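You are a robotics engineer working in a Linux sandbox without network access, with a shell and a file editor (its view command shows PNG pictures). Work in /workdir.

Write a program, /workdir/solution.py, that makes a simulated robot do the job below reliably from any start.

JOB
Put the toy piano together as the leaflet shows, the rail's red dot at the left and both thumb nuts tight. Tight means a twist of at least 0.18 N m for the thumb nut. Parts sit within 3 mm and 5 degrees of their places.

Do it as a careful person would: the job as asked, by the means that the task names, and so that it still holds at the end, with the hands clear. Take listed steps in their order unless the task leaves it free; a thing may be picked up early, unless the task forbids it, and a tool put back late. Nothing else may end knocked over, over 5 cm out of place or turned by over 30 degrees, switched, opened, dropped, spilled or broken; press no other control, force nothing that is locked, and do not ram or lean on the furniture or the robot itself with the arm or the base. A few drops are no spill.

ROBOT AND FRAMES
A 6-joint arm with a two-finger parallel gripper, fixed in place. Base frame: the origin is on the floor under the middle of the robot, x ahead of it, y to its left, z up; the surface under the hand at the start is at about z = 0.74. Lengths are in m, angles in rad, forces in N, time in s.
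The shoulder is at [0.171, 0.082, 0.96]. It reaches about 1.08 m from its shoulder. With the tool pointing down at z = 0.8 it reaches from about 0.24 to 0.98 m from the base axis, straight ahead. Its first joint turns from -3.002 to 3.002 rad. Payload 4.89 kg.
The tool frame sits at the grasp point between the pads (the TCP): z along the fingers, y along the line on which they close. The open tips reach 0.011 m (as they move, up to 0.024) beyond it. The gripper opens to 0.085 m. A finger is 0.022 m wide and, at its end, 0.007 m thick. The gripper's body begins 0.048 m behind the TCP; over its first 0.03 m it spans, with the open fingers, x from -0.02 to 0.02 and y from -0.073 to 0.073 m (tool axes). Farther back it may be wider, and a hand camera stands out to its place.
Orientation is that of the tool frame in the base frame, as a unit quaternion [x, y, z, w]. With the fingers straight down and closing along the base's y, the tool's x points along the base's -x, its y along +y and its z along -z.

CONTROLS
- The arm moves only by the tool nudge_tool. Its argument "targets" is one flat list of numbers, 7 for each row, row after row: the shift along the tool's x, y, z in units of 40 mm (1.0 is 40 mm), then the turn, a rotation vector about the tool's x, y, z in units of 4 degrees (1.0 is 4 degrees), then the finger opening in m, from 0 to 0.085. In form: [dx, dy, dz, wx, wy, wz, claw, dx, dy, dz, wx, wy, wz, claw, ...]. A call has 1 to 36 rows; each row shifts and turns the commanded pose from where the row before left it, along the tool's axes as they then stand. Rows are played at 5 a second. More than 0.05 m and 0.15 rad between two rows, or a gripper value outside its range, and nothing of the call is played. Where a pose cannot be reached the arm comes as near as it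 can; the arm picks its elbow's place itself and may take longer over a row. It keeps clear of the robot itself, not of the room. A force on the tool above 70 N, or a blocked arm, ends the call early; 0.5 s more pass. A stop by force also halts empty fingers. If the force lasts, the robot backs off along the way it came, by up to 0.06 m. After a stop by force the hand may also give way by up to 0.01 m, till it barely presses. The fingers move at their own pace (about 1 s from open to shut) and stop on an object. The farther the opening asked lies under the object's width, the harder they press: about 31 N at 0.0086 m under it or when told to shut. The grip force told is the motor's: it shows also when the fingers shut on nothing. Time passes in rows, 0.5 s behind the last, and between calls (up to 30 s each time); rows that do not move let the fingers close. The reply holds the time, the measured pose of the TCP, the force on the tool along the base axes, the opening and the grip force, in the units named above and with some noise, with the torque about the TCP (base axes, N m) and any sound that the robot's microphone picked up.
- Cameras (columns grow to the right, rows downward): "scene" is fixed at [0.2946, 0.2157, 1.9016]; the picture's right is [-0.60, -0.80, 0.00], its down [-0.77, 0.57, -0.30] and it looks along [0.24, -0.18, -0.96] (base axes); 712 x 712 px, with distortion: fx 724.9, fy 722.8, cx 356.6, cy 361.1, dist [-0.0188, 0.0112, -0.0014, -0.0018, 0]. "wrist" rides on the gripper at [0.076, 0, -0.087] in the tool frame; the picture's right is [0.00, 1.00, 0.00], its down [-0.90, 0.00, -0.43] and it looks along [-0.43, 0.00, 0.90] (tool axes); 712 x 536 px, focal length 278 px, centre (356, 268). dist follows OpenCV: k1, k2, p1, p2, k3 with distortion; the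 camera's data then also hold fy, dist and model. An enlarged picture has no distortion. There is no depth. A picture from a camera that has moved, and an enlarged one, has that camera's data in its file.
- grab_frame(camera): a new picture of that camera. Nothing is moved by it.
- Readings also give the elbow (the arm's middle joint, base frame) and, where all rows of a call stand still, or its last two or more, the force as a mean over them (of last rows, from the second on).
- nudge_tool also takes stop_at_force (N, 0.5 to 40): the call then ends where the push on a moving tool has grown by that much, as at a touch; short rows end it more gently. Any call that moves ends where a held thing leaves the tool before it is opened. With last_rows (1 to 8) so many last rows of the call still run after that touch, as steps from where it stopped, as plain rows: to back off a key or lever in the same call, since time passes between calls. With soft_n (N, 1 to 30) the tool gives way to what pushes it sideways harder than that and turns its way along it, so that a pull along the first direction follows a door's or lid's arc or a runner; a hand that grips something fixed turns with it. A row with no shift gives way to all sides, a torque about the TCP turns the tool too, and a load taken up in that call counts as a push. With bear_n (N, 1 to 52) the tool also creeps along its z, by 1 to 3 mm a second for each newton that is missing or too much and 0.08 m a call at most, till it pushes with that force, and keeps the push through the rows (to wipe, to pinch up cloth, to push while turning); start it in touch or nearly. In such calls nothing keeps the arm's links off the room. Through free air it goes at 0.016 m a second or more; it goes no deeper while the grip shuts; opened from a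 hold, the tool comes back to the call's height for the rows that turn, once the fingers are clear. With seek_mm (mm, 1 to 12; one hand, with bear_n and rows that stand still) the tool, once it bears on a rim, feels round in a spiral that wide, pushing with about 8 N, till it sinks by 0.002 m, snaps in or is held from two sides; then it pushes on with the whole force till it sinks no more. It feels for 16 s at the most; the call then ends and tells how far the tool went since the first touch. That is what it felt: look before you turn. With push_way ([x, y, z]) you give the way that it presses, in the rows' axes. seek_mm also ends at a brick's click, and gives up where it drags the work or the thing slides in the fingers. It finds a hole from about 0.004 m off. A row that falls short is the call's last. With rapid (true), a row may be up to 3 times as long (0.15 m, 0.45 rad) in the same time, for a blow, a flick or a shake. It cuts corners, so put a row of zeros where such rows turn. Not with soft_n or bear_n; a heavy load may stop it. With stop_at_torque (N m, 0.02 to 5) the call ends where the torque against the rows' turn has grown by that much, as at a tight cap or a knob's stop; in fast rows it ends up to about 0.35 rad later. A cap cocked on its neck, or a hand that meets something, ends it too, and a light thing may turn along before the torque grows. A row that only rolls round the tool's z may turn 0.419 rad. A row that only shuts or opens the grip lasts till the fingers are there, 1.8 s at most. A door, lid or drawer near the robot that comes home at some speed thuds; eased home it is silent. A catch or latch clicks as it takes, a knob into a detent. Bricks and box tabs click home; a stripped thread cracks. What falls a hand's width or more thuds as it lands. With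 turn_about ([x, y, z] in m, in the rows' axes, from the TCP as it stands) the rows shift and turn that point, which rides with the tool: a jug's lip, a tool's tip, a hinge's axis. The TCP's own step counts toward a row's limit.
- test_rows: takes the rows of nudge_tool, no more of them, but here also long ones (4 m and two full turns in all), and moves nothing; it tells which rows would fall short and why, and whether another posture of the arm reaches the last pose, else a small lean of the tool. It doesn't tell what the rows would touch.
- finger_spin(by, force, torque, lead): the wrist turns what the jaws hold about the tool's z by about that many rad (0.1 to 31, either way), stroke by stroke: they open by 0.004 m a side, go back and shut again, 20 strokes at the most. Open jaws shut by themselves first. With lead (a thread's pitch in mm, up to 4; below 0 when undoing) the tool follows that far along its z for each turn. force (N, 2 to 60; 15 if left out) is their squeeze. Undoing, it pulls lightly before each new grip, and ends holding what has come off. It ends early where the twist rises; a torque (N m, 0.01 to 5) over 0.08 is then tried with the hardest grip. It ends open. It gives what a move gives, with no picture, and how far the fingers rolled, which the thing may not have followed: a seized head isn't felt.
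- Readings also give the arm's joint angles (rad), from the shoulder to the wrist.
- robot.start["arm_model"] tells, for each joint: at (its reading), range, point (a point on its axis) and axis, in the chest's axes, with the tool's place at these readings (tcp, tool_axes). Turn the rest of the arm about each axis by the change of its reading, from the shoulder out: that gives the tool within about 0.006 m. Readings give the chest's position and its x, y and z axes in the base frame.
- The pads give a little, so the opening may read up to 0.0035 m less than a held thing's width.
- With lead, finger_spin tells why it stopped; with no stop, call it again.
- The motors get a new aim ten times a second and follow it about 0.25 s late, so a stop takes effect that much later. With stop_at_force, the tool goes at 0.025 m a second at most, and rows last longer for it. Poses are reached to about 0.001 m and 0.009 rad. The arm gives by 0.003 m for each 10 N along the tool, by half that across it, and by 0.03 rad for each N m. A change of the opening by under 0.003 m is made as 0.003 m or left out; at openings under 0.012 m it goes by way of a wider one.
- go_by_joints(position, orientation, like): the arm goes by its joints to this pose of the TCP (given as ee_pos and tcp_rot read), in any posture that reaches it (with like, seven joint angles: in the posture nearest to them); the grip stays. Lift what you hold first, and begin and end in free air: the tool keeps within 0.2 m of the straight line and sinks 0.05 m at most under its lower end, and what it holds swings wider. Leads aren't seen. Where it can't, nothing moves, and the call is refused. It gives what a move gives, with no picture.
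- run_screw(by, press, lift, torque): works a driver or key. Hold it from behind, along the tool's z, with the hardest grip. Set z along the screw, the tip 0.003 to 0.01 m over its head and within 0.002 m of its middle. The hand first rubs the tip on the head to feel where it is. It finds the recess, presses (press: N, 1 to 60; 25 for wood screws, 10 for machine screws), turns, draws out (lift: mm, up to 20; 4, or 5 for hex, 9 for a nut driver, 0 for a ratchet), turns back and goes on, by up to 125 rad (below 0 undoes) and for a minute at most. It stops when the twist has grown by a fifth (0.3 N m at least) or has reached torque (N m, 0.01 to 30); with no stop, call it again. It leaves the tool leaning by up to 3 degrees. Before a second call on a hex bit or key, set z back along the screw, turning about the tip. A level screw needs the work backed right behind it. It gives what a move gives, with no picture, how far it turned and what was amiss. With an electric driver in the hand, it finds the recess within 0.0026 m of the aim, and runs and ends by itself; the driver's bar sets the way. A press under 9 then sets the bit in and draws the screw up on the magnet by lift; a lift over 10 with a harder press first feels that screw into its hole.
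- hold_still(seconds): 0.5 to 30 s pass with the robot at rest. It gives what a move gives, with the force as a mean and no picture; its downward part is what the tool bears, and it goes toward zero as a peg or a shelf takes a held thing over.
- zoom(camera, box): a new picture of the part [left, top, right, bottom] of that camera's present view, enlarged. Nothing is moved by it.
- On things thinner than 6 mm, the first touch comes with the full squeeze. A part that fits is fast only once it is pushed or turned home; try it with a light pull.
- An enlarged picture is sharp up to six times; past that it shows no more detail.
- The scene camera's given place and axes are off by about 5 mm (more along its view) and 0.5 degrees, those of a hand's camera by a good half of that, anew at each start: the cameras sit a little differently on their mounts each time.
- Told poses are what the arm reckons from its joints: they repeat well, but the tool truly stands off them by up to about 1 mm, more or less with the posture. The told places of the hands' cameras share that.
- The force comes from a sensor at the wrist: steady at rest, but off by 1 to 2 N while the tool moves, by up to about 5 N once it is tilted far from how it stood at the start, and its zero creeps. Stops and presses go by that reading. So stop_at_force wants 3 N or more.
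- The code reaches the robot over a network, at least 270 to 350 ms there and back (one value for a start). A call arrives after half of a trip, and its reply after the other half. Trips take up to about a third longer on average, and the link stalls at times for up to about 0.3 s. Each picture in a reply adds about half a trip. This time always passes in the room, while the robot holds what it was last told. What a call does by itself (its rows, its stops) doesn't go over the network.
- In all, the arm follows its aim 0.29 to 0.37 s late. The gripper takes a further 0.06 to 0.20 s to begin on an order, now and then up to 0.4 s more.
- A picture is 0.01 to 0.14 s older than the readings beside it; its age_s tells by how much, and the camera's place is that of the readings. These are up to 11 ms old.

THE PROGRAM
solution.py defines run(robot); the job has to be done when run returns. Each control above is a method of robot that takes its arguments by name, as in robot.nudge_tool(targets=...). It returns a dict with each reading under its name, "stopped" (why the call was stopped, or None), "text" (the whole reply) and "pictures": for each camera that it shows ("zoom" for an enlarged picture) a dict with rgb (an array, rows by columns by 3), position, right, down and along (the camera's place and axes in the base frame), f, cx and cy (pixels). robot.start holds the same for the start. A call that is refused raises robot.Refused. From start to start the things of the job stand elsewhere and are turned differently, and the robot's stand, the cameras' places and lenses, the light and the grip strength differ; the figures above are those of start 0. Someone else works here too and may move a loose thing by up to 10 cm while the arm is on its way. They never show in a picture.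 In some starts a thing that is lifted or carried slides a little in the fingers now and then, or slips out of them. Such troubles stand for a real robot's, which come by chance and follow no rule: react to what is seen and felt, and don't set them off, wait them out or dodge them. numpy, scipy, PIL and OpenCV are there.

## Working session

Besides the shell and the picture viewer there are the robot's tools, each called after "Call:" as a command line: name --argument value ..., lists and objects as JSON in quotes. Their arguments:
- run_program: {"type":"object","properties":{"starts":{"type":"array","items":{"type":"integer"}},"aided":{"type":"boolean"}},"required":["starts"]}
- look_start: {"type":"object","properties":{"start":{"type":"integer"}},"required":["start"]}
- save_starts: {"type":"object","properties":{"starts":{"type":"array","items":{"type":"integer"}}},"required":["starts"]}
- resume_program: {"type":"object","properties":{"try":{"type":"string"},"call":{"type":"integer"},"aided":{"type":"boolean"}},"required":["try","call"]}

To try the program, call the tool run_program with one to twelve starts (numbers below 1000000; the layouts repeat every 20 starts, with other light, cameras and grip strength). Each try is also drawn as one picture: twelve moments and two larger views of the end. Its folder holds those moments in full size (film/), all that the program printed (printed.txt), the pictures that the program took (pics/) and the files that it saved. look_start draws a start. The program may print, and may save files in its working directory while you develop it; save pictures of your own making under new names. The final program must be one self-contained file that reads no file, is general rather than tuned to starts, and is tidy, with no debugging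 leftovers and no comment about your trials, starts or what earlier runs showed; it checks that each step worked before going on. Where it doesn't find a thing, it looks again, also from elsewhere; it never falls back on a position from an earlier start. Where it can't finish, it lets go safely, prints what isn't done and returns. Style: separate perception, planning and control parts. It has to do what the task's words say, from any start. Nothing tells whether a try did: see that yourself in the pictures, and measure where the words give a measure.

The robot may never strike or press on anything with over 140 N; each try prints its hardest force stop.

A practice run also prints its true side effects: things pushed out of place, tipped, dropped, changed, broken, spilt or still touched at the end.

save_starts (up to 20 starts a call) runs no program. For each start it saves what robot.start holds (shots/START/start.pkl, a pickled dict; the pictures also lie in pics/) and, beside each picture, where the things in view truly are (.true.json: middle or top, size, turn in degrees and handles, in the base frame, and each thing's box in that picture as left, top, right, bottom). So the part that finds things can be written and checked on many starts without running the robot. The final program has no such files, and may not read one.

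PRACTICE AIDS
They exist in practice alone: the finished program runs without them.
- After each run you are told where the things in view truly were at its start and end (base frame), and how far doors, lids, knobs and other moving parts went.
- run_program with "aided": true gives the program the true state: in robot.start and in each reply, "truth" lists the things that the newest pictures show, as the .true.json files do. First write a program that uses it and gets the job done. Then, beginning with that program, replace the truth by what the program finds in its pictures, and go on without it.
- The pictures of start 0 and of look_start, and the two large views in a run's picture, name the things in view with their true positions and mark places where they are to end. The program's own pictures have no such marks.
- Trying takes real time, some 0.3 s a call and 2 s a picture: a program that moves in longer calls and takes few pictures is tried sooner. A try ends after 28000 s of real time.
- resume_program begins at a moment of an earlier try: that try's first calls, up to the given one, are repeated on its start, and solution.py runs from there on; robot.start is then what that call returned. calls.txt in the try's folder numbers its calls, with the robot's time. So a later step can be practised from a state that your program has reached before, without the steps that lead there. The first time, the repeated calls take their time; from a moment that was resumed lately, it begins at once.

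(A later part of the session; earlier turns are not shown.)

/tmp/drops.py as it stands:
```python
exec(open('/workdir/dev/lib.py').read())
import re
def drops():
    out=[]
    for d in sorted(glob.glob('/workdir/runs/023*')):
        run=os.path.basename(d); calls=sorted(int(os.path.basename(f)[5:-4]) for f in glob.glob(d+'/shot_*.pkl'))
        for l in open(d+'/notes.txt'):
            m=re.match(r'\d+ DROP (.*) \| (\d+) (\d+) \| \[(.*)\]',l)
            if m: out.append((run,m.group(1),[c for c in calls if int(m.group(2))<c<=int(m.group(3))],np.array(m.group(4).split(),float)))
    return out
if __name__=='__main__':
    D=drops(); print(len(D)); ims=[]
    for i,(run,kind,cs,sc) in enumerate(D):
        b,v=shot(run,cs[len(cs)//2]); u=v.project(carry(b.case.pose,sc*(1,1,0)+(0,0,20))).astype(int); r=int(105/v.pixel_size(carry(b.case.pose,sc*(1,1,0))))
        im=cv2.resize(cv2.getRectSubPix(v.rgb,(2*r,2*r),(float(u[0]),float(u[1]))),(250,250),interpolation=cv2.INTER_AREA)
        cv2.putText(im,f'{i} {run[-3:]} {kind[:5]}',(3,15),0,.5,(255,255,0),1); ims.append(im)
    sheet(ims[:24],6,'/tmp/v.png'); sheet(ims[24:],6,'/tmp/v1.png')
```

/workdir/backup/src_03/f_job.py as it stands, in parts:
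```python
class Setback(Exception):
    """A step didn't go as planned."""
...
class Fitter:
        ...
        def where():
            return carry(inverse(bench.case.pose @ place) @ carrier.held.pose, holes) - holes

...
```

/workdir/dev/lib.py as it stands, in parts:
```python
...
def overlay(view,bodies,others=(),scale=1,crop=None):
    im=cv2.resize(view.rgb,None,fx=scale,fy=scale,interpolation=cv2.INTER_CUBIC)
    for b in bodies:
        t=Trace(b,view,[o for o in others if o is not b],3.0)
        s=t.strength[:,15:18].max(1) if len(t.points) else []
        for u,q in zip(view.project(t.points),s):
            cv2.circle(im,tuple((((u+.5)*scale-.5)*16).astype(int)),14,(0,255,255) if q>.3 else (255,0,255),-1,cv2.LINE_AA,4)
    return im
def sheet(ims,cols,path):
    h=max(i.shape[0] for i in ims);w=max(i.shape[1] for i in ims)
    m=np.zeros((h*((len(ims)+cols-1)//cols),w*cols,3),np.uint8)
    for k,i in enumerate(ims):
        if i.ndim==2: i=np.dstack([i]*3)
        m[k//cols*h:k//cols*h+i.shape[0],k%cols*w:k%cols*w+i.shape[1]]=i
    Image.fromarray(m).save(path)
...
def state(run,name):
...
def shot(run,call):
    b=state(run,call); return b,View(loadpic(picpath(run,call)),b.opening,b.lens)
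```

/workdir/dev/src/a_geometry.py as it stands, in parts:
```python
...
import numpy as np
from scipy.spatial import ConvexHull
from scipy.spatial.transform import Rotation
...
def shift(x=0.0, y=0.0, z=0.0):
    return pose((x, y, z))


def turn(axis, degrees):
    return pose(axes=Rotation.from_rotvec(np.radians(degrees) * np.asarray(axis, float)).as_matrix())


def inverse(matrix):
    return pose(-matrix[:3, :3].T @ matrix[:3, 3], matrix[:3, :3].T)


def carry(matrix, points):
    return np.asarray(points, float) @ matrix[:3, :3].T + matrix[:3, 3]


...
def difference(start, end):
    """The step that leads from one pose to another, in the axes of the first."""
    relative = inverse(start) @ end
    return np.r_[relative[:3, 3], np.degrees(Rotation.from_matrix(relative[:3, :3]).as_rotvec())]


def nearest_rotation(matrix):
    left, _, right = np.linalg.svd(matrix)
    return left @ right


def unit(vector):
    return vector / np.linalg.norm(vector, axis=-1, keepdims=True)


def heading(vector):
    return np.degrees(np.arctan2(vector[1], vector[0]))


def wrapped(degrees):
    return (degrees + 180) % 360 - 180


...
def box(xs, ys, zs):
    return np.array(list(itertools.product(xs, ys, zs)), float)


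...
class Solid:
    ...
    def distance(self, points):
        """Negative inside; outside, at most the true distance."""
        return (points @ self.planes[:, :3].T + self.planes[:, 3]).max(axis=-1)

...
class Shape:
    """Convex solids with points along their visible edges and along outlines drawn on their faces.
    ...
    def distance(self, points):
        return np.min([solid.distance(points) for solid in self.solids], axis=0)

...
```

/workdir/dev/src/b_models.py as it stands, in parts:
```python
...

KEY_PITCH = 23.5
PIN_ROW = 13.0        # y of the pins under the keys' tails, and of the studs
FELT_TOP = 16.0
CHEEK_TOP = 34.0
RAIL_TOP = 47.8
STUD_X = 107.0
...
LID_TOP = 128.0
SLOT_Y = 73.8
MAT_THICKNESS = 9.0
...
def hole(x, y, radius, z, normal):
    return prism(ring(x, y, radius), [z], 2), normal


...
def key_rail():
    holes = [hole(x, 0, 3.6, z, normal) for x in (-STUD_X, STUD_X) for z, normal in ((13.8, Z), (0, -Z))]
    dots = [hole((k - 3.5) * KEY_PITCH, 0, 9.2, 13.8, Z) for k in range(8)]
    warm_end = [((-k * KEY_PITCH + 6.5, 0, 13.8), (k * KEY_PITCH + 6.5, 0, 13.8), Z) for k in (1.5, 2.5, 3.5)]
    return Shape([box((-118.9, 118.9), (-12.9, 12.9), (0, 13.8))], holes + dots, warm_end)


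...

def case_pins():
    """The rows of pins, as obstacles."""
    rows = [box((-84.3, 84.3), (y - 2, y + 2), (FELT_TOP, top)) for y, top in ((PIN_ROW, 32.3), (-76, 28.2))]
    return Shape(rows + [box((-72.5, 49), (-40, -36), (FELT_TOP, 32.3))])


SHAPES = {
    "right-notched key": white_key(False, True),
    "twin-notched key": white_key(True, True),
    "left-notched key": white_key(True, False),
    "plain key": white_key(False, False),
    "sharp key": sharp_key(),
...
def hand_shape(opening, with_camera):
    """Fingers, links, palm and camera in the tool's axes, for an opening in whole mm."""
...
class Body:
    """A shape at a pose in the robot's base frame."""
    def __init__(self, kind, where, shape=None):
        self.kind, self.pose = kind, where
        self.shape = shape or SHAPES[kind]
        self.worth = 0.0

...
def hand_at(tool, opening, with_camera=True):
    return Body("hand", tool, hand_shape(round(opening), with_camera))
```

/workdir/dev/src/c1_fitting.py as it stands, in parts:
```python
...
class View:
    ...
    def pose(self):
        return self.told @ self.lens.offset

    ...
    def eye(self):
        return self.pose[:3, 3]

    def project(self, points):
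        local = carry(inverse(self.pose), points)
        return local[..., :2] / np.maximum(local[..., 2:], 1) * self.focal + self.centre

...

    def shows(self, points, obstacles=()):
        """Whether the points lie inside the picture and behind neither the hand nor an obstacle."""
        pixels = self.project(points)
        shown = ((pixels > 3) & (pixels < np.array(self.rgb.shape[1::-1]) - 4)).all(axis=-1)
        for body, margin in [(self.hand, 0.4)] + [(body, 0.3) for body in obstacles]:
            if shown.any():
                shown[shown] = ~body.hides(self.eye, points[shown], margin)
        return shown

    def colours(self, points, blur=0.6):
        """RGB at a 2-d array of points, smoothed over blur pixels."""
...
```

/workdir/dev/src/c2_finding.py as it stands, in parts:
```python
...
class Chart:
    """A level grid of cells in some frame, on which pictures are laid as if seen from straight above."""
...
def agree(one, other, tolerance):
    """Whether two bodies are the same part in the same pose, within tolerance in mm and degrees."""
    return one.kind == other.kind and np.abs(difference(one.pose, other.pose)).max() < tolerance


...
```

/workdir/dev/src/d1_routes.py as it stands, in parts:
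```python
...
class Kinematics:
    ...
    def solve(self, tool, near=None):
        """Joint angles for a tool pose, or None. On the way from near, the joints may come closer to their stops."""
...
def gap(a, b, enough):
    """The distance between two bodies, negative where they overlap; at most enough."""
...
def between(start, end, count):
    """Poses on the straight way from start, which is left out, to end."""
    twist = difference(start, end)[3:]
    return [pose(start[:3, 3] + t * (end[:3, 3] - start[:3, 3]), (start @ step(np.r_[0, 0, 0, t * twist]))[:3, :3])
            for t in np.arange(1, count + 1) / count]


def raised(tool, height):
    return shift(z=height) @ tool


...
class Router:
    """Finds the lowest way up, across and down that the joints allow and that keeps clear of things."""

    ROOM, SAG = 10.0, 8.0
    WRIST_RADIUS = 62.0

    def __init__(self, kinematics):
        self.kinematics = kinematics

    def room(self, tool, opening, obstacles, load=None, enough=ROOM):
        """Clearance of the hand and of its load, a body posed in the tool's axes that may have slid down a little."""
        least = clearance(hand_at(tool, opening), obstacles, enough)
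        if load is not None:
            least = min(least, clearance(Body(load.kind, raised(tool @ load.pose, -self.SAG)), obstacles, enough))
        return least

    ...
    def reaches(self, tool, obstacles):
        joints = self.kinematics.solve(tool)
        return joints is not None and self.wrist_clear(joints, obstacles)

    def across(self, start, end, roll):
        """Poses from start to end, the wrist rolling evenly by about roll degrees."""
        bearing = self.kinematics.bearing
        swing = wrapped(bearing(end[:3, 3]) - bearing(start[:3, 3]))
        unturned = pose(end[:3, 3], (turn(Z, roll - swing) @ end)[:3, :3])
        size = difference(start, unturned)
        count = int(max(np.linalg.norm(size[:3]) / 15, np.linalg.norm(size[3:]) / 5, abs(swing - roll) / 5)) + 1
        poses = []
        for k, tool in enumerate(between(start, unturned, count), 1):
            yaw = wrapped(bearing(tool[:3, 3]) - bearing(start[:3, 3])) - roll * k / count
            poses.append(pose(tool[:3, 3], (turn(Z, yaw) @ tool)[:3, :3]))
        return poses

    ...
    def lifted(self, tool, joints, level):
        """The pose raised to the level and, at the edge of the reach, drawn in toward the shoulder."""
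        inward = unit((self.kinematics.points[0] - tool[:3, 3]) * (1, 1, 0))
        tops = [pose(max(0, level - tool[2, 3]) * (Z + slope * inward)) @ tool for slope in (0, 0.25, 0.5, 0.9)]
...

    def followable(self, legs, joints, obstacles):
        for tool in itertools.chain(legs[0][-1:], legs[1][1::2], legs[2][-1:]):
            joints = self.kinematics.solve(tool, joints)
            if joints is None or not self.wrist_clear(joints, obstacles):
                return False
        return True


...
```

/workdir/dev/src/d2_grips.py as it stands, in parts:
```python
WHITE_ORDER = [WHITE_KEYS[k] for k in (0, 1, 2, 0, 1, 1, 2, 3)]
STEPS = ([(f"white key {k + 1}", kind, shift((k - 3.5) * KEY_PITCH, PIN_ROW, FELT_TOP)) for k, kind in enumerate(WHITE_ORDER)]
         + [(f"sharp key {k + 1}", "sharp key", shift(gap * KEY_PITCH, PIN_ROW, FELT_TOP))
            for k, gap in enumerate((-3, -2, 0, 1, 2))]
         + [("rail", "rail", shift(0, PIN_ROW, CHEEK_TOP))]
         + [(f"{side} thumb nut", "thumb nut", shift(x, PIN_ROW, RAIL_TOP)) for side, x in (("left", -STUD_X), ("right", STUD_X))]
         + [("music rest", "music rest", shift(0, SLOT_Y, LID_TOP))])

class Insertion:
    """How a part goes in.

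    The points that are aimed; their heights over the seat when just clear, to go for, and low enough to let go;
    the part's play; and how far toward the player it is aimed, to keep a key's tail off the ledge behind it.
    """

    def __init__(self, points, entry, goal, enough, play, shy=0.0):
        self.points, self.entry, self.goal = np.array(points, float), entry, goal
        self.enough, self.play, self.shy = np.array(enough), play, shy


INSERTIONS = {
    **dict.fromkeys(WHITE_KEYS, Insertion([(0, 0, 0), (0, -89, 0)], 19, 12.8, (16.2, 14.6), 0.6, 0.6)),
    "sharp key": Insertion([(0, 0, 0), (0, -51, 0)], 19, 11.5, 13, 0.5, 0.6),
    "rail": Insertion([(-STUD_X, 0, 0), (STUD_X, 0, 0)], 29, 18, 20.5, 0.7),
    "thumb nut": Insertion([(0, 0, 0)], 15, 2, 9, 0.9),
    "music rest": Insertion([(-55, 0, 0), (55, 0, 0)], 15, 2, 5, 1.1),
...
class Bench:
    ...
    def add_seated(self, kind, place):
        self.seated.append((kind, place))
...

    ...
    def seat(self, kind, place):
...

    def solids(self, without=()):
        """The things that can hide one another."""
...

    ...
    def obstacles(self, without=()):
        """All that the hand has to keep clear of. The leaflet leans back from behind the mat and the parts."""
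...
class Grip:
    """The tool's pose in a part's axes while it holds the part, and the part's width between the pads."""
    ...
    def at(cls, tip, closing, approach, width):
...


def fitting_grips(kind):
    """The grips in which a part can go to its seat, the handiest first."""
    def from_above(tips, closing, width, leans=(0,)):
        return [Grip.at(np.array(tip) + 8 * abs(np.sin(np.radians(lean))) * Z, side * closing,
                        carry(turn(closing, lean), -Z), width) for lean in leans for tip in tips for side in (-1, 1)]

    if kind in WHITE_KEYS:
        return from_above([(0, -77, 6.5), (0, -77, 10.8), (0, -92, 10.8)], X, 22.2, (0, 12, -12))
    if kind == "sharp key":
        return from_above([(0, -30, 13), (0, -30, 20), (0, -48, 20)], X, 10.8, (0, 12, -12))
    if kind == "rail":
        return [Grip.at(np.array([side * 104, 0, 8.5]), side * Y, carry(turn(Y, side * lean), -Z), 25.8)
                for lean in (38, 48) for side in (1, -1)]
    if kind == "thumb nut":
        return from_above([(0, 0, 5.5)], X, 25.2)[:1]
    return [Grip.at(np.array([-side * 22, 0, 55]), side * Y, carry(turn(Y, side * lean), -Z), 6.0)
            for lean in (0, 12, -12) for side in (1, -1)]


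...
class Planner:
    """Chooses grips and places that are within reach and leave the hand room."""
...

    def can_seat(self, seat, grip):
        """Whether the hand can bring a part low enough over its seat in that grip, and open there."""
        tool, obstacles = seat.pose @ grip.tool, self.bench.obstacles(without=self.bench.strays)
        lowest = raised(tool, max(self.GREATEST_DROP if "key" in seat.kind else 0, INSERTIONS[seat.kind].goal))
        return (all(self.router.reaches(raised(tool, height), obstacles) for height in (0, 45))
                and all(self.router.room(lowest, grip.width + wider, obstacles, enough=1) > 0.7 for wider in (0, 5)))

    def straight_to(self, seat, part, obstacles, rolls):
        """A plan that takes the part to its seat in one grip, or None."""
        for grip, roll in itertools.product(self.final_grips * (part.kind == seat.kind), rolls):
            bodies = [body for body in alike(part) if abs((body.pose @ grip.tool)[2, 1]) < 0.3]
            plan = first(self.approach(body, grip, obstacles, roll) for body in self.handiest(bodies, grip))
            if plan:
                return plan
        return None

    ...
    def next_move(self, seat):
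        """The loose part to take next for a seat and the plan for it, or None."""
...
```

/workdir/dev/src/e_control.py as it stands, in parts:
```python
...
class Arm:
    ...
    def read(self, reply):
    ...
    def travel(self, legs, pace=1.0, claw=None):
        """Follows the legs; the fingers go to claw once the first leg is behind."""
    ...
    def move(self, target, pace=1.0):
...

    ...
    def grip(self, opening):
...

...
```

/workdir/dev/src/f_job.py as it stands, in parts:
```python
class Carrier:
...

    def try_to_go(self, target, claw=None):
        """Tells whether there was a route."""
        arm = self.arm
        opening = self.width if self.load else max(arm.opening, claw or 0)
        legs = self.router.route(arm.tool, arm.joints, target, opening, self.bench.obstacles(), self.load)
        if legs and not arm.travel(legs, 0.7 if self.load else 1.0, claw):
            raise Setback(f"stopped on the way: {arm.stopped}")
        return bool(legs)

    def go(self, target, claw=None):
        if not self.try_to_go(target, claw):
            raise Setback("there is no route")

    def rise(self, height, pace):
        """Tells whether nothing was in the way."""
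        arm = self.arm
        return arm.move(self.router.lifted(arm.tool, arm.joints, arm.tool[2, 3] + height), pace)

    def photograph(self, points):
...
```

```bash
cd /workdir && f() { grep -vE "STOP stopped in row.*asked" | cut -c1-${1:-130}; }; sed -n '/== sharp key 1/,/== sharp key 2/p' runs/024_start241/notes.txt | grep -E "low|push|verify|case" | f 110; echo; sed -n '/== sharp key 2/,/== sharp key 3/p' runs/024_start240/notes.txt | grep -E "low|push|verify|case" | f 110; echo; grep -h "twist" runs/024*/notes.txt | f 150; echo;  sed -n '/== right thumb/,/== music/p' runs/024_start254/notes.txt | grep -v strokes | f 140 | head -40
```

```text
201   case 0.82 0.17 [0.2 -0.8 0.1 -0.0 -0.0 -0.4]
204   low [0.2 -0.3 15.6 0.4 -0.3 16.0] [0.7 0.3 0.2] [-0.04 0.09 0.02]
206   case 0.83 0.15 [0.00 0.09 0.01 0.00 -0.00 0.01]
208   low [0.2 -0.7 16.1 -0.1 -0.7 15.9] [0.00 0.30 0.20] [-0.04 0.00 0.00]
210   case 0.83 0.14 [0.03 -0.15 -0.00 0.00 -0.00 0.00]
218   low [0.5 -1.6 15.8 0.2 -1.5 15.6] [0.1 0.7 0.1] [-0.08 0.03 0.00]
220   case 0.82 0.16 [0.03 -0.00 0.04 0.00 -0.00 0.01]
228   low [-0.1 -0.9 16.6 0.0 -0.9 16.7] [0.2 0.7 0.5] [-0.10 0.03 0.02]
230   case 0.83 0.15 [-0.01 0.09 0.01 0.00 -0.00 0.01]
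233   low [0.8 -0.3 16.1 0.7 -0.3 15.9] [0.0 0.7 1.1] [-0.11 0.00 0.01]
235   case 0.82 0.15 [-0.05 0.09 0.01 0.00 -0.00 0.00]
238   low [-0.1 0.1 11.9 -0.2 0.1 12.0] [0.00 0.50 -0.20] [-0.10 -0.01 0.02]
239   verify [11.6 11.8]

237   case 0.74 0.16 [-0.35 -0.06 0.01 0.00 0.00 -0.02]
245   low [-0.0 -0.3 17.5 0.2 -0.3 17.6] [0.1 -0.8 1.5] [0.14 0.01 0.00]
247   case 0.74 0.14 [0.14 -0.16 0.01 -0.00 -0.00 -0.01]
251   low [0.1 -0.2 17.5 0.3 -0.2 17.2] [-0.2 -1.0 1.1] [0.16 -0.08 0.00]
253   case 0.74 0.14 [-0.17 0.12 0.03 0.00 -0.00 0.00]
261   low [-0.2 -0.2 17.6 -0.1 -0.2 17.7] [-0.3 -0.6 0.5] [0.10 -0.03 0.00]
263   case 0.77 0.14 [0.24 0.21 0.03 0.00 -0.00 0.03]
265   low [-0.3 -0.7 11.7 -0.6 -0.7 11.7] [0.6 -0.7 0.4] [0.10 0.03 0.01]
266   verify [11.7 11.7]

423   twist [0.0 0.0 15.0 15.0 11.0 5.0 1.0 4.9 10.0 14.0 23.0 30.0]
425   twist [0.0 0.0 22.9 20.0 18.0 14.0 5.0 11.0 7.0 15.0 20.0 29.0]
641   twist [0.0 0.0 19.0 23.1 29.0]
389   twist [0.0 0.0 2.0 5.0 15.0 21.0 23.0 24.0]
456   twist [0.0 0.0 5.0 1.0 4.0 10.0 14.0 14.0 24.0 28.0]

428 == right thumb nut
428 SETBACK there is no thumb nut that can be taken
435 piano 0.68 [-0.0 1.1 -0.1 -0.0 -0.0 -0.0]
459 found 1 of 1 thumb 0.69 [-276.0 115.0 2.0] [-0.3 0.7 0.7]
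459 found 1 of 1 music 0.83 [-240.0 48.0 38.0] [-0.0 -0.0 1.0]
465 found 1 of 1 thumb 0.73 [-276.0 114.0 2.0] [-0.3 0.7 0.7]
467 seen thumb nut 0.74 [0.11 -0.29 0.34 -0.01 -0.12 -0.10] [-0.0 -0.0 1.0] 18.00
469   still 0.74 [-0.12 0.20 -0.20 -0.04 -0.01 -0.02]
471 take [-0.29 0.00 -0.05 0.00 -0.02 0.00] 0.30 [0.8 1.5 2.7]
473    STOP stopped in row 24: the held thing left the tool; the commanded pose is now the measured one
473 SETBACK the part slipped out of the fingers
480 piano 0.68 [-0.04 -0.02 -0.05 -0.00 -0.00 0.04]
486 found 1 of 1 thumb 0.68 [-141.0 -182.0 -2.0] [0.0 -0.0 -1.0]
488 seen thumb nut 0.69 [-0.4 0.8 0.0 0.0 0.0 -0.2] [0.0 1.0 0.0] 18.00
490   still 0.72 [0.01 -0.05 -0.02 0.04 -0.00 -0.03]
493 take [0.31 -0.00 -0.16 0.00 -0.02 -0.00] 0.00 [2.7 5.0 1.4]
496   held 0.71 [0.07 -0.25 0.33 0.47 -0.22 0.30] [-1.8 0.6 2.3]
498   down True [0.3 1.1 -0.2 -0.2 -0.1 0.0] [-2.3 0.0 3.8]
501   lies thumb nut 0.65 [-2.6 0.1 2.5 0.0 0.1 0.0]
503 seen None [0.0 -0.0 1.0] 18.00
503 SETBACK the thumb nut isn't where it was
510 piano 0.68 [-0.12 0.02 -0.08 -0.00 -0.00 -0.02]
516 found 1 of 1 thumb 0.67 [-55.0 -200.0 4.0] [-0.0 -1.0 0.0]
540 found 0 of 1
540 found 1 of 1 music 0.81 [-240.0 49.0 38.0] [0.0 -0.0 1.0]
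540 SETBACK there is no thumb nut that can be taken
547 piano 0.68 [0.09 -0.10 -0.05 -0.00 -0.00 0.02]
571 found 1 of 1 thumb 0.66 [-56.0 -198.0 3.0] [-0.1 -1.0 0.0]
571 found 1 of 1 music 0.83 [-240.0 49.0 38.0] [0.0 -0.0 1.0]
577 found 1 of 1 thumb 0.72 [-55.0 -199.0 3.0] [-0.1 -1.0 0.0]
579 seen thumb nut 0.73 [-0.10 0.03 0.18 -0.10 0.06 0.00] [-0.0 -0.0 1.0] 18.00
581   still 0.72 [-0.19 0.02 0.12 0.02 -0.03 0.01]
583 take [-0.41 0.00 0.33 -0.00 0.04 -0.00] 0.00 [2.3 3.5 -0.6]
586   held 0.67 [-0.2 -0.1 0.4 0.2 -0.5 0.2] [-2.5 0.5 3.1]
588   down True [-0.4 0.7 0.1 -0.1 0.3 0.2] [-2.5 0.7 4.5]
591   lies thumb nut 0.81 [0.1 0.9 -0.0 -0.1 -0.0 0.1]
593 seen thumb nut 0.84 [-0.10 0.46 -0.01 -0.00 0.00 0.14] None 18.00
595   still 0.78 [-0.04 0.08 -0.00 0.03 0.00 0.02]
597 take [-0.02 0.00 0.46 -0.00 0.17 0.00] 0.00 [0.8 0.7 2.1]
600   held 0.78 [-0.06 -0.01 -0.01 -0.01 -0.03 -0.00] [0.8 1.0 0.8]
```

```bash
cd /workdir && cat > /tmp/t20.py <<'E'
import glob,re,os,sys,numpy as np
for d in sorted(glob.glob(f'/workdir/runs/{sys.argv[1]}*')):
    step=None;o=[]
    for l in open(d+'/notes.txt'):
        m=re.match(r'\d+ == (.*)',l)
        if m: step=m.group(1)
        m=re.match(r'\d+   verify \[(.*?)\]',l)
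        if m and 'white' in step: o.append(step[-1]+':'+m.group(1).split()[0])
    print(os.path.basename(d)[-3:],' '.join(o))
E
python3 /tmp/t20.py 024; grep -h "  check [0-9]" runs/024*/notes.txt | awk '{print $3}' | sort -n | head -8 | tr '\n' ' '
```

```text
240 1:13.7 2:12.7 3:14.0 4:13.7 5:13.7 6:13.5 7:13.0 8:13.6
241 1:16.1 2:13.0 3:16.1 4:13.5 5:13.0 6:13.0 7:13.7 8:13.6
243 1:11.6 2:13.1 3:12.6 4:12.5 5:12.4 6:13.4 7:12.4 8:13.1
244 1:13.8 2:12.4 3:12.8 4:12.9 5:12.5 6:12.7 7:12.2 8:12.6
246 1:13.5 2:13.0 3:12.6 4:12.8 5:12.9 6:12.0 7:13.3 8:11.5
251 1:16.3 2:13.9 3:12.7 4:13.6 5:13.4 6:15.6 7:13.1 8:12.8
254 1:15.8 2:12.6 3:12.6 4:13.4 5:12.9 6:13.1 7:12.2 8:12.3
257 1:13.4 2:13.0 3:13.6 4:13.2 5:13.1 6:16.5 7:12.3 8:14.9
0.54 0.57 0.57 0.59 0.59 0.59 0.60 0.60 
```

```bash
cd /workdir && python3 - <<'E'
p='dev/src/b_models.py'; s=open(p).read()
s=s.replace("""        self.kind, self.pose = kind, where
        self.shape = shape or SHAPES[kind]
""","""        self.kind, self.shape = kind, shape or SHAPES[kind]
        self.pose = pose(where[:3, 3], nearest_rotation(where[:3, :3]))
""")
old=s[s.index('def case_pins():'):s.index('SHAPES = {')]
s=s.replace(old,'''def case_pins():
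    rows = [(WHITE_XS + SHARP_XS, PIN_ROW, 32.3), (WHITE_XS, -76, 28.2), (SHARP_XS, -38, 32.3)]
    return Shape([box((x - 1.8, x + 1.8), (y - 1.8, y + 1.8), (FELT_TOP, top)) for xs, y, top in rows for x in xs])


''')
s=s.replace("KEY_PITCH = 23.5\n","KEY_PITCH = 23.5\nWHITE_XS = [(k - 3.5) * KEY_PITCH for k in range(8)]\nSHARP_XS = [k * KEY_PITCH for k in (-3, -2, 0, 1, 2)]\n")
s=s.replace("dots = [hole((k - 3.5) * KEY_PITCH, 0, 9.2, 13.8, Z) for k in range(8)]","dots = [hole(x, 0, 9.2, 13.8, Z) for x in WHITE_XS]")
open(p,'w').write(s)

p='dev/src/d2_grips.py'; s=open(p).read()
old=s[s.index('STEPS = (['):s.index('class Insertion')]
s=s.replace(old,'''STEPS = [
    *((f"white key {k + 1}", WHITE_ORDER[k], shift(x, PIN_ROW, FELT_TOP)) for k, x in enumerate(WHITE_XS)),
    *((f"sharp key {k + 1}", "sharp key", shift(x, PIN_ROW, FELT_TOP)) for k, x in enumerate(SHARP_XS)),
    ("rail", "rail", shift(0, PIN_ROW, CHEEK_TOP)),
    ("left thumb nut", "thumb nut", shift(-STUD_X, PIN_ROW, RAIL_TOP)),
    ("right thumb nut", "thumb nut", shift(STUD_X, PIN_ROW, RAIL_TOP)),
    ("music rest", "music rest", shift(0, SLOT_Y, LID_TOP)),
]


''')
open(p,'w').write(s)

p='dev/src/d1_routes.py'; s=open(p).read()
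old=s[s.index('    def across(self'):s.index('    def followable')]
new='''    def across(self, start, end, roll, bulge):
        """Poses from start to end in an arc that bulges to one side, the wrist rolling evenly by about roll."""
        bearing = self.kinematics.bearing
        swing = wrapped(bearing(end[:3, 3]) - bearing(start[:3, 3]))
        unturned = pose(end[:3, 3], (turn(Z, roll - swing) @ end)[:3, :3])
        size, aside = difference(start, unturned), turn(Z, heading(end[:3, 3] - start[:3, 3]))[:3, 1]
        length = np.hypot(np.linalg.norm(size[:3]), np.pi * bulge)
        count = int(max(length / 15, np.linalg.norm(size[3:]) / 5, abs(swing - roll) / 5)) + 1
        poses = []
        for k, tool in enumerate(between(start, unturned, count), 1):
            position = tool[:3, 3] + bulge * np.sin(np.pi * k / count) * aside
            yaw = wrapped(bearing(position) - bearing(start[:3, 3])) - roll * k / count
            poses.append(pose(position, (turn(Z, yaw) @ tool)[:3, :3]))
        return poses

    def route(self, start, joints, end, room, obstacles):
        """Legs (lists of poses) from start to end, or None. room tells the clearance at a pose."""
        goal = self.kinematics.solve(end)
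        if goal is None:
            return None
        roll = np.degrees(goal[6] - joints[6])

        @functools.cache
        def lifts(rise):
            level = min(start[2, 3], end[2, 3]) + rise
            return self.lift(start, joints, level, room), self.lift(end, goal, level, room)

        for rise, bulge in self.WAYS:
            up, down = lifts(rise)
            if up and down:
                legs = [up, self.across(up[-1], down[-1], roll, bulge), between(down[-1], end, 8)]
                if all(room(tool) >= self.ROOM for tool in legs[1][:-1]) and self.followable(legs, joints, obstacles):
                    return legs
        return None

    def lift(self, tool, joints, level, room):
        """A leg up to the level, or None. At the edge of the reach or under an overhang it slants to the shoulder."""
        inward = unit((self.kinematics.points[0] - tool[:3, 3]) * (1, 1, 0))
        least = min(4, room(tool)) - 0.5
        for slope in (0, 0.25, 0.5, 0.9):
            height = max(0, level - tool[2, 3])
            leg = between(tool, pose(height * (Z + slope * inward)) @ tool, int(height / 12) + 1)
            if self.kinematics.solve(leg[-1], joints) is not None and all(room(place) >= least for place in leg):
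                return leg
        return None

'''
s=s.replace(old,new)
s=s.replace('''    WRIST_RADIUS = 62.0
''','''    WRIST_RADIUS = 62.0
    WAYS = sorted(itertools.product((0, 15, 30, 45, 65, 90, 120, 160, 210, 270), (0, 60, -60, 130, -130)),
                  key=lambda way: way[0] + 0.8 * abs(way[1]))
''')
open(p,'w').write(s)

p='dev/src/f_job.py'; s=open(p).read()
old=s[s.index('    def try_to_go'):s.index('    def go(self')]
s=s.replace(old,'''    def gauge(self, claw=0.0):
        """A function that tells the clearance of the hand, opened to claw at least, and of its load at a pose."""
        opening = self.width if self.load else max(self.arm.opening, claw)
        return functools.partial(self.router.room, opening=opening, obstacles=self.bench.obstacles(), load=self.load)

    def try_to_go(self, target, claw=None):
        """Tells whether there was a route."""
        arm = self.arm
        legs = self.router.route(arm.tool, arm.joints, target, self.gauge(claw or 0), self.bench.obstacles())
        if legs and not arm.travel(legs, 0.7 if self.load else 1.0, claw):
            raise Setback(f"stopped on the way: {arm.stopped}")
        return bool(legs)

''')
s=s.replace('''        return arm.move(self.router.lifted(arm.tool, arm.joints, arm.tool[2, 3] + height), pace)
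''','''        leg = self.router.lift(arm.tool, arm.joints, arm.tool[2, 3] + height, self.gauge())
        return leg is not None and arm.travel([leg], pace)
''')
open(p,'w').write(s)
E
python3 --version; cat > /tmp/t21.py <<'E'
exec(open('/workdir/dev/lib.py').read())
b=state('024_start243',336); r=Router(b.kin); rail=[x for x in b.loose if x.kind=='rail']; print(len(rail))
s=pickle.load(open('/workdir/runs/024_start243/shot_334.pkl','rb')); rail=[Body(t[0],t[1]) for t in s['loose'] if t[0]=='rail'][0]
kind,place=STEPS[13][1:]
for g in fitting_grips('rail'):
    load=Body('rail',inverse(g.tool)); obs=b.obstacles()
    print([round(r.room(b.case.pose@place@shift(z=h)@g.tool,25.8,obs),1) for h in (18,30,41,55,70,85,100,120)])
g=fitting_grips('rail')[0]; load=Body('rail',inverse(g.tool)); st=raised(rail.pose@g.tool,25); end=b.case.pose@place@shift(z=41)@g.tool
room=functools.partial(r.room,opening=25.8,obstacles=obs,load=load); t=time.time()
legs=r.route(st,b.kin.solve(st),end,room,obs); print(time.time()-t)
for l in legs: print(np.array([carry(inverse(b.case.pose),p[:3,3]) for p in l[::3]+l[-1:]]).round().tolist())
E
python3 /tmp/t21.py
```

```text
Python 3.13.15
0
[np.float64(1.0), np.float64(1.0), np.float64(-2.3), np.float64(6.2), np.float64(8.7), np.float64(8.7), 10.0, 10.0]
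[np.float64(1.0), np.float64(1.0), np.float64(-2.3), np.float64(6.2), np.float64(8.7), np.float64(8.7), 10.0, 10.0]
[np.float64(6.3), np.float64(6.3), np.float64(2.7), np.float64(6.2), np.float64(8.7), np.float64(8.7), 10.0, 10.0]
[np.float64(6.3), np.float64(6.3), np.float64(2.7), np.float64(6.2), np.float64(8.7), np.float64(8.7), 10.0, 10.0]
0.2133338451385498
[[398.0, 46.0, 63.0], [398.0, 46.0, 96.0], [398.0, 46.0, 117.0]]
[[387.0, 36.0, 117.0], [353.0, 9.0, 117.0], [319.0, -13.0, 117.0], [283.0, -27.0, 117.0], [247.0, -31.0, 117.0], [209.0, -26.0, 117.0], [171.0, -12.0, 117.0], [132.0, 6.0, 117.0], [118.0, 13.0, 117.0]]
[[118.0, 13.0, 116.0], [118.0, 13.0, 110.0], [118.0, 13.0, 104.0], [118.0, 13.0, 102.0]]
```

```bash
cd /workdir && cat > /tmp/t21.py <<'E'
exec(open('/workdir/dev/lib.py').read())
b=state('024_start243',336); r=Router(b.kin); obs=b.obstacles()
kind,place=STEPS[13][1:]
hs=(18,24,30,34,38,41,45,50,55,60)
print(hs)
for x in (104,110):
  for lean in (38,43,48,53):
    g=Grip.at(np.array([x,0,8.5]),Y,carry(turn(Y,lean),-Z),25.8)
    print(x,lean,np.array([r.room(b.case.pose@place@shift(z=h)@g.tool,25.8,obs) for h in hs]).round(1),np.array([r.room(b.case.pose@place@shift(z=h)@g.tool,30.8,obs) for h in hs[:3]]).round(1), 'tip low',carry(g.tool,hand_shape(26,True).corners)[:,2].min().round(1))
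for i,(n,kind,place) in enumerate(STEPS):
    if i in (0,7,8,12,14,15,16):
        b.seated=[(k,p) for _,k,p in STEPS[:i]]; obs=b.obstacles(); w=INSERTIONS[kind]; g=fitting_grips(kind)[0]
        print(n,np.array([r.room(b.case.pose@place@shift(z=h)@g.tool,g.width,obs) for h in np.arange(w.goal,w.entry+40,5)]).round(1))
E
python3 /tmp/t21.py; grep -h -A7 "== rail" runs/024_start2{40,54,57}/notes.txt | grep -E "held|low" | cut -c1-130
```

```text
(18, 24, 30, 34, 38, 41, 45, 50, 55, 60)
104 38 [ 1.   1.   1.   0.4 -2.1 -2.3 -1.2  2.5  6.2  8.7] [1.1 1.1 1.1] tip low 1.7
104 43 [3.5 3.5 3.5 3.9 1.8 0.4 0.1 3.2 6.7 8.7] [3. 3. 3.] tip low 1.0
104 48 [6.3 6.3 6.3 5.6 3.9 2.7 2.7 2.7 6.2 8.7] [6.3 6.3 5.7] tip low 0.3
104 53 [8.4 8.4 8.1 8.1 6.9 5.1 4.4 5.1 5.1 8.7] [7.9 7.9 7.9] tip low -0.3
110 38 [5.7 5.8 5.8 4.5 1.9 1.5 1.9 5.1 8.7 8.7] [5.2 5.2 5.2] tip low 1.7
110 43 [7.4 7.4 7.4 6.5 5.1 4.2 3.9 5.1 7.9 8.7] [7.4 7.1 5.6] tip low 1.0
110 48 [10.  10.   8.1  8.1  7.6  7.3  7.   7.6  7.6  8.7] [10.  10.   7.4] tip low 0.3
110 53 [10.  10.  10.   9.9  9.4  9.4  8.6  8.7  8.7  8.7] [10. 10. 10.] tip low -0.3
white key 1 [ 1.6  6.6 10.  10.  10.  10.  10.  10.  10.  10. ]
white key 8 [ 1.6  6.6 10.  10.  10.  10.  10.  10.  10.  10. ]
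sharp key 1 [ 7.7 10.  10.  10.  10.  10.  10.  10.  10.  10. ]
sharp key 5 [ 3.2  5.6  6.7 10.  10.  10.  10.  10.  10.  10. ]
left thumb nut [ 7.5  9.6  9.6 10.  10.  10.  10.  10.  10.  10.  10. ]
right thumb nut [ 7.5  9.6  9.6 10.  10.  10.  10.  10.  10.  10.  10. ]
music rest [10. 10. 10. 10. 10. 10. 10. 10. 10. 10. 10.]
353   held 0.94 [0.7 -0.0 0.1 0.1 0.1 -0.1] [-2.0 -0.2 1.8]
361   low [-0.3 -0.8 19.6 0.1 0.1 18.3] [-2.8 -0.5 -0.2] [0.00 -0.29 -0.22]
362   held 0.97 [0.14 -0.02 0.03 0.02 -0.12 -0.02] [-2.8 -0.5 -0.2]
340   held 0.91 [0.27 0.01 0.09 -0.06 -0.17 0.04] [-2.0 -0.4 2.2]
348   low [-0.6 -0.7 17.7 -0.6 0.0 18.0] [-2.1 -0.5 2.5] [-0.27 -0.25 -0.18]
349   held 0.94 [0.08 0.00 0.04 -0.02 -0.03 0.02] [-2.1 -0.5 2.5]
301   held 0.90 [-0.06 -0.20 -0.44 -0.23 -0.15 0.04] [-0.10 0.00 -0.50]
```

```bash
cd /workdir && python3 - <<'E'
p='dev/src/d2_grips.py'; s=open(p).read()
s=s.replace('''        return [Grip.at(np.array([side * 104, 0, 8.5]), side * Y, carry(turn(Y, side * lean), -Z), 25.8)
                for lean in (38, 48) for side in (1, -1)]
''','''        return [Grip.at(np.array([side * x, 0, z]), side * Y, carry(turn(Y, side * lean), -Z), 25.8)
                for x, z, lean in ((107, 9.3, 45), (110, 8.5, 38)) for side in (1, -1)]
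''')
old=s[s.index('    def can_seat'):s.index('    def straight_to')]
s=s.replace(old,'''    def can_seat(self, seat, grip):
        """Whether the hand can bring a part down over its seat in that grip, low enough, and open there."""
        tool, obstacles = seat.pose @ grip.tool, self.bench.obstacles(without=self.bench.strays)
        lowest = max(self.GREATEST_DROP * ("key" in seat.kind), INSERTIONS[seat.kind].goal)
        ways = [(lowest, 5)] + [(lowest + height, 0) for height in range(0, 40, 6)]
        return (all(self.router.reaches(raised(tool, height), obstacles) for height in (0, 45))
                and all(self.router.room(raised(tool, height), grip.width + wider, obstacles, enough=1) > 0.7
                        for height, wider in ways))

''')
open(p,'w').write(s)
E
cat > /tmp/t21.py <<'E'
exec(open('/workdir/dev/lib.py').read())
for d in sorted(glob.glob('/workdir/runs/02[034]*/state_survey.pkl')):
    run=d.split('/')[3]; b=state(run,'survey'); r=Router(b.kin); P=Planner(r,b)
    b.loose=[x for x in b.loose if x.kind in('rail','thumb nut','music rest')]; [b.add_seated(k,p) for _,k,p in STEPS[:13]]
    t=time.time(); m=P.next_move(b.seat(*STEPS[13][1:])); kind,place=STEPS[13][1:]
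    o=''
    if m and m[1].spot is None:
        part,plan=m; b.loose.remove(part); obs=b.obstacles(); load=Body('rail',inverse(plan.grip.tool)); st=raised(plan.tool,25); end=b.case.pose@place@shift(z=41)@plan.grip.tool
        room=functools.partial(r.room,opening=25.8,obstacles=obs,load=load); legs=r.route(st,b.kin.solve(st),end,room,obs)
        o=(plan.grip.tool[:3,3].round(),round(room(end),1),legs and round(legs[1][0][2,3]-end[2,3]))
    print(run[-3:],len(P.final_grips),m and (m[1].spot is not None),o,round(time.time()-t,1))
E
python3 /tmp/t21.py
```

```text
202 4 True  0.3
205 4 True  0.3
207 4 True  0.2
208 4 True  0.2
210 4 True  0.2
213 4 True  0.2
216 4 True  0.2
219 4 True  0.1
220 4 False (array([124.,   0.,  27.]), np.float64(1.5), 17) 0.3
221 4 True  0.1
223 4 False (array([124.,   0.,  26.]), np.float64(3.3), 16) 0.3
224 4 True  0.2
226 4 True  0.2
229 4 True  0.2
231 4 True  0.2
233 4 True  0.2
234 4 False (array([124.,   0.,  26.]), np.float64(3.3), 16) 0.4
237 4 True  0.2
240 4 True  0.1
241 4 True  0.2
243 4 False (array([124.,   0.,  26.]), np.float64(3.3), 16) 0.3
244 4 True  0.2
246 4 True  0.2
251 4 True  0.2
254 4 False (array([124.,   0.,  26.]), np.float64(3.3), 17) 0.4
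257 4 True  0.2
```

```bash
cd /workdir && cat > /tmp/t22.py <<'E'
exec(open('/workdir/dev/lib.py').read())
for d in sorted(glob.glob('/workdir/runs/02[04]*/state_survey.pkl')):
    run=d.split('/')[3]; b=state(run,'survey'); r=Router(b.kin); P=Planner(r,b)
    b.loose=[x for x in b.loose if x.kind in('rail','thumb nut','music rest')]; [b.add_seated(k,p) for _,k,p in STEPS[:13]]
    rail=[x for x in b.loose if x.kind=='rail'][0]; obs=b.obstacles(without=[rail]); o=[]
    for g in fitting_grips('rail'):
        tool=rail.pose@g.tool; h=hand_at(tool,25.8); w=min(obs,key=lambda x:gap(h,x,10))
        o.append(f'{w.kind}:{gap(h,w,10):.1f}:{int(r.reaches(tool,obs))}')
    print(run[-3:],[x.kind for x in b.strays],carry(inverse(b.mat.pose),rail.corners)[:,2].min().round(1),o)
E
python3 /tmp/t22.py
```

```text
202 [] 0.5 ['mat:2.0:0', 'case:-34.0:0', 'mat:2.2:0', 'case:-30.9:1']
205 [] 1.1 ['leaflet:-9.4:0', 'case:-10.8:1', 'leaflet:-4.2:1', 'case:-12.3:1']
207 [] 0.7 ['mat:2.8:0', 'case:-33.7:0', 'mat:3.0:0', 'case:-30.3:1']
208 [] 1.1 ['leaflet:1.8:0', 'case:-22.2:0', 'leaflet:6.6:0', 'case:-7.2:1']
210 [] 0.9 ['mat:2.4:0', 'case:-34.9:0', 'mat:2.6:1', 'case:-30.9:1']
213 [] 1.2 ['case:-30.9:0', 'mat:2.7:0', 'case:-28.8:0', 'mat:2.9:0']
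216 [] 0.7 ['mat:2.2:0', 'case:-32.7:0', 'mat:2.4:0', 'case:-29.8:1']
219 [] 1.3 ['leaflet:-5.9:0', 'case:-21.1:0', 'leaflet:-0.9:0', 'case:-20.7:1']
240 [] 0.3 ['mat:2.4:1', 'case:-27.9:0', 'mat:2.7:1', 'case:-28.8:1']
241 [] 0.3 ['mat:1.7:0', 'case:-34.7:0', 'mat:1.9:0', 'case:-30.9:1']
243 [] 1.2 ['mat:2.7:1', 'case:-33.5:0', 'mat:2.9:1', 'case:-30.4:1']
244 [] 0.4 ['case:-30.6:0', 'mat:1.8:1', 'case:-23.6:1', 'mat:2.0:1']
246 [] 0.6 ['mat:2.1:0', 'case:-33.3:0', 'mat:2.4:0', 'case:-30.9:1']
251 [] 1.1 ['mat:2.5:0', 'case:-34.8:0', 'mat:2.7:0', 'case:-30.7:1']
254 [] 1.4 ['case:10.0:1', 'case:-11.7:0', 'case:10.0:1', 'mat:3.1:1']
257 [] 1.0 ['mat:2.4:1', 'leaflet:-14.7:0', 'mat:2.6:1', 'leaflet:-9.1:0']
```

```bash
cd /workdir && cat > dev/src/c3_strays.py <<'E'


# =============================================================================
# Perception: finding a part that has fallen and lies anyhow, on or against other things.
# =============================================================================

class EdgeCloud:
    """The points over a chart at which several views show the same edge, and which no known thing explains."""

    def __init__(self, chart, top, views, known):
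        self.corner = chart.frame @ shift(*chart.grid[0, 0, :2], -MAT_THICKNESS)
        self.cell = chart.cell
        layers = [self.layer(chart.points + height * Z, views, known)
                  for height in np.arange(-MAT_THICKNESS, top, self.cell)]
        votes, depths = (np.array(layer).transpose(2, 1, 0) for layer in zip(*layers))
        strength = np.clip(np.abs(votes) / len(views) - 0.42, 0, 0.3) / 0.3 * (depths > 2.5)
        self.cells = np.argwhere(strength > 0.3)
        self.headings = 90 + np.degrees(np.angle(votes[tuple(self.cells.T)])) / 2
        near = ndimage.gaussian_filter(ndimage.maximum_filter(strength, 3), 0.8)
        self.scores = np.pad(near + 0.5 * strength - 0.3 * np.clip(-1 - depths, 0, 3), 1)

    @staticmethod
    def layer(points, views, known):
        """At each point, the sum of the views' edges as double-angle vectors, and the distance to known things."""
        votes = np.zeros(points.shape[:2], complex)
        for view in views:
            shades = np.log(view.colours(points, 0.8) + 25)
            slopes = cv2.Scharr(shades, -1, 1, 0) + 1j * cv2.Scharr(shades, -1, 0, 1)
            edges = (slopes ** 2).sum(axis=2) / 32 ** 2
            size = np.abs(edges)
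            crest = np.clip(size / (cv2.dilate(size, np.ones((3, 3))) + 1e-12) * 2 - 0.4, 0, 1)
            votes += edges / (size + 0.025 ** 2) * crest * view.frames(points)
        depths = np.full(points.shape[:2], 5.0)
        for body in known:
            local = carry(inverse(body.pose), points)
            near = ((local > body.shape.low - 5) & (local < body.shape.high + 5)).all(axis=2)
            if near.any():
                depths[near] = np.minimum(depths[near], body.shape.distance(local[near]))
        return votes, depths

    def score(self, poses, points):
        """How well the points, moved by each pose, lie on the cloud and keep out of known things."""
        moved = np.einsum("nij,mj->nmi", poses[:, :3, :3], points) + poses[:, None, :3, 3]
        cells = np.clip(np.rint(moved / self.cell).astype(int) + 1, 0, np.array(self.scores.shape) - 1)
        return self.scores[cells[..., 0], cells[..., 1], cells[..., 2]].mean(axis=1)

    def guesses(self, kind, count):
        """The count best poses of a part: an edge of it is laid along one of the cloud at random, then improved."""
        if not len(self.cells):
            return []
        random, shape, size = np.random.default_rng(0), SHAPES[kind], 60000
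        points = random.permutation(shape.points)[:160] - shape.middle
        mine, theirs = random.integers(len(shape.points), size=size), random.integers(len(self.cells), size=size)
        along = shape.along[mine]
        aside = unit(np.cross(along, random.normal(size=(size, 3))))
        angles = np.c_[self.headings[theirs] + random.choice([0, 180], size), random.normal(0, 10, size)]
        poses = np.tile(np.eye(4), (size, 1, 1))
        poses[:, :3, :3] = (Rotation.from_euler("ZY", angles, degrees=True).as_matrix()
                            @ np.stack([along, aside, np.cross(along, aside)], axis=1))
        arms = np.einsum("nij,nj->ni", poses[:, :3, :3], shape.points[mine] - shape.middle)
        poses[:, :3, 3] = self.cell * self.cells[theirs] - arms
        poses = poses[np.argsort(-self.score(poses, points))[:300]]
        radii = np.linalg.norm(np.cross(points[:, None], np.eye(3)), axis=2).max(axis=0)
        for reach in (4, 3, 3, 2, 2, 1.5, 1, 1):
            steps = np.tile(np.eye(4), (40, 1, 1))
            steps[1:, :3, 3] = random.normal(0, reach / 2, (39, 3)) * np.sqrt(radii.max() / radii)
            steps[1:, :3, :3] = Rotation.from_rotvec(random.normal(0, reach / 2, (39, 3)) / radii).as_matrix()
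            rivals = poses[:, None] @ steps
            best = self.score(rivals.reshape(-1, 4, 4), points).reshape(len(poses), -1).argmax(axis=1)
            poses = rivals[np.arange(len(poses)), best]
        bodies = []
        for where in poses[np.argsort(-self.score(poses, points))]:
            body = Body(kind, self.corner @ where @ pose(-shape.middle))
            if len(bodies) < count and not any(agree(body, other, 6) for other in bodies):
                bodies.append(body)
        return bodies
E
python3 - <<'E'
p='/workdir/dev/src/a_geometry.py'; s=open(p).read()
s=s.replace("from scipy.spatial import ConvexHull","from scipy import ndimage\nfrom scipy.spatial import ConvexHull")
open(p,'w').write(s)
p='/workdir/dev/src/c1_fitting.py'; s=open(p).read()
s=s.replace('''    def shows(self, points, obstacles=()):
        """Whether the points lie inside the picture and behind neither the hand nor an obstacle."""
        pixels = self.project(points)
        shown = ((pixels > 3) & (pixels < np.array(self.rgb.shape[1::-1]) - 4)).all(axis=-1)
''','''    def frames(self, points):
        """Whether the points lie inside the picture."""
        pixels = self.project(points)
        return ((pixels > 3) & (pixels < np.array(self.rgb.shape[1::-1]) - 4)).all(axis=-1)

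    def shows(self, points, obstacles=()):
        """Whether the points lie inside the picture and behind neither the hand nor an obstacle."""
        shown = self.frames(points)
''')
open(p,'w').write(s)
E
cat > /tmp/t23.py <<'E'
exec(open('/tmp/drops.py').read().split("if __name__")[0])
D=drops(); ims=[]
for i in map(int,sys.argv[1:]):
    run,kind,cs,sc=D[i]; S=[shot(run,c) for c in cs]; b=S[0][0]; views=[v for _,v in S]
    ground=b.case.pose@pose(sc*(1,1,0)); chart=Chart(ground,(-130,130),(-130,130),1.25); t=time.time()
    known=[x for x in b.obstacles() if x.kind!='leaflet']
    C=EdgeCloud(chart,80,views,known); t1=time.time()-t; G=C.guesses(kind,6); t2=time.time()-t-t1
    im=np.zeros((*C.scores.shape[:2][::-1],3),np.uint8); col=cv2.applyColorMap((C.cells[:,2]*3.5).clip(0,255).astype(np.uint8)[:,None],cv2.COLORMAP_JET)[:,0,::-1]
    o=np.argsort(C.cells[:,2]); im[C.cells[o,1],C.cells[o,0]]=col[o]; im=cv2.resize(im[::1,::-1],(360,360),interpolation=cv2.INTER_NEAREST)
    print(i,kind,len(views),len(C.cells),round(t1,1),round(t2,1),[round(C.score((inverse(C.corner)@g.pose)[None],g.shape.points)[0],2) for g in G])
    ims+=[im,cv2.resize(overlay(views[len(views)//2],G[:1],b.solids()),(478,360))[:,59:419]]
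sheet(ims,4,'/tmp/v.png')
E
python3 /tmp/t23.py 1 2 6 8 13 18 37 43
```

```text
1 plain key 5 98028 8.0 4.8 [np.float64(0.9), np.float64(0.91), np.float64(0.86), np.float64(0.88), np.float64(0.88), np.float64(0.88)]
2 sharp key 5 67198 7.6 4.6 [np.float64(1.05), np.float64(1.04), np.float64(0.99), np.float64(1.02), np.float64(1.04), np.float64(1.02)]
6 plain key 5 88724 7.2 4.5 [np.float64(0.9), np.float64(0.93), np.float64(0.88), np.float64(0.88), np.float64(0.87), np.float64(0.85)]
8 thumb nut 5 75029 6.7 4.5 [np.float64(1.14), np.float64(1.13), np.float64(1.09), np.float64(1.12), np.float64(1.14), np.float64(1.11)]
13 sharp key 5 63380 7.4 4.6 [np.float64(1.03), np.float64(1.01), np.float64(1.0), np.float64(1.02), np.float64(1.0), np.float64(1.01)]
18 sharp key 5 68984 7.6 5.1 [np.float64(1.01), np.float64(0.98), np.float64(0.97), np.float64(0.96), np.float64(0.95), np.float64(0.97)]
37 left-notched key 5 79283 8.6 4.9 [np.float64(1.13), np.float64(1.1), np.float64(1.11), np.float64(1.1), np.float64(1.06), np.float64(1.05)]
43 plain key 5 57061 7.2 4.5 [np.float64(0.84), np.float64(0.85), np.float64(0.83), np.float64(0.83), np.float64(0.81), np.float64(0.83)]
```

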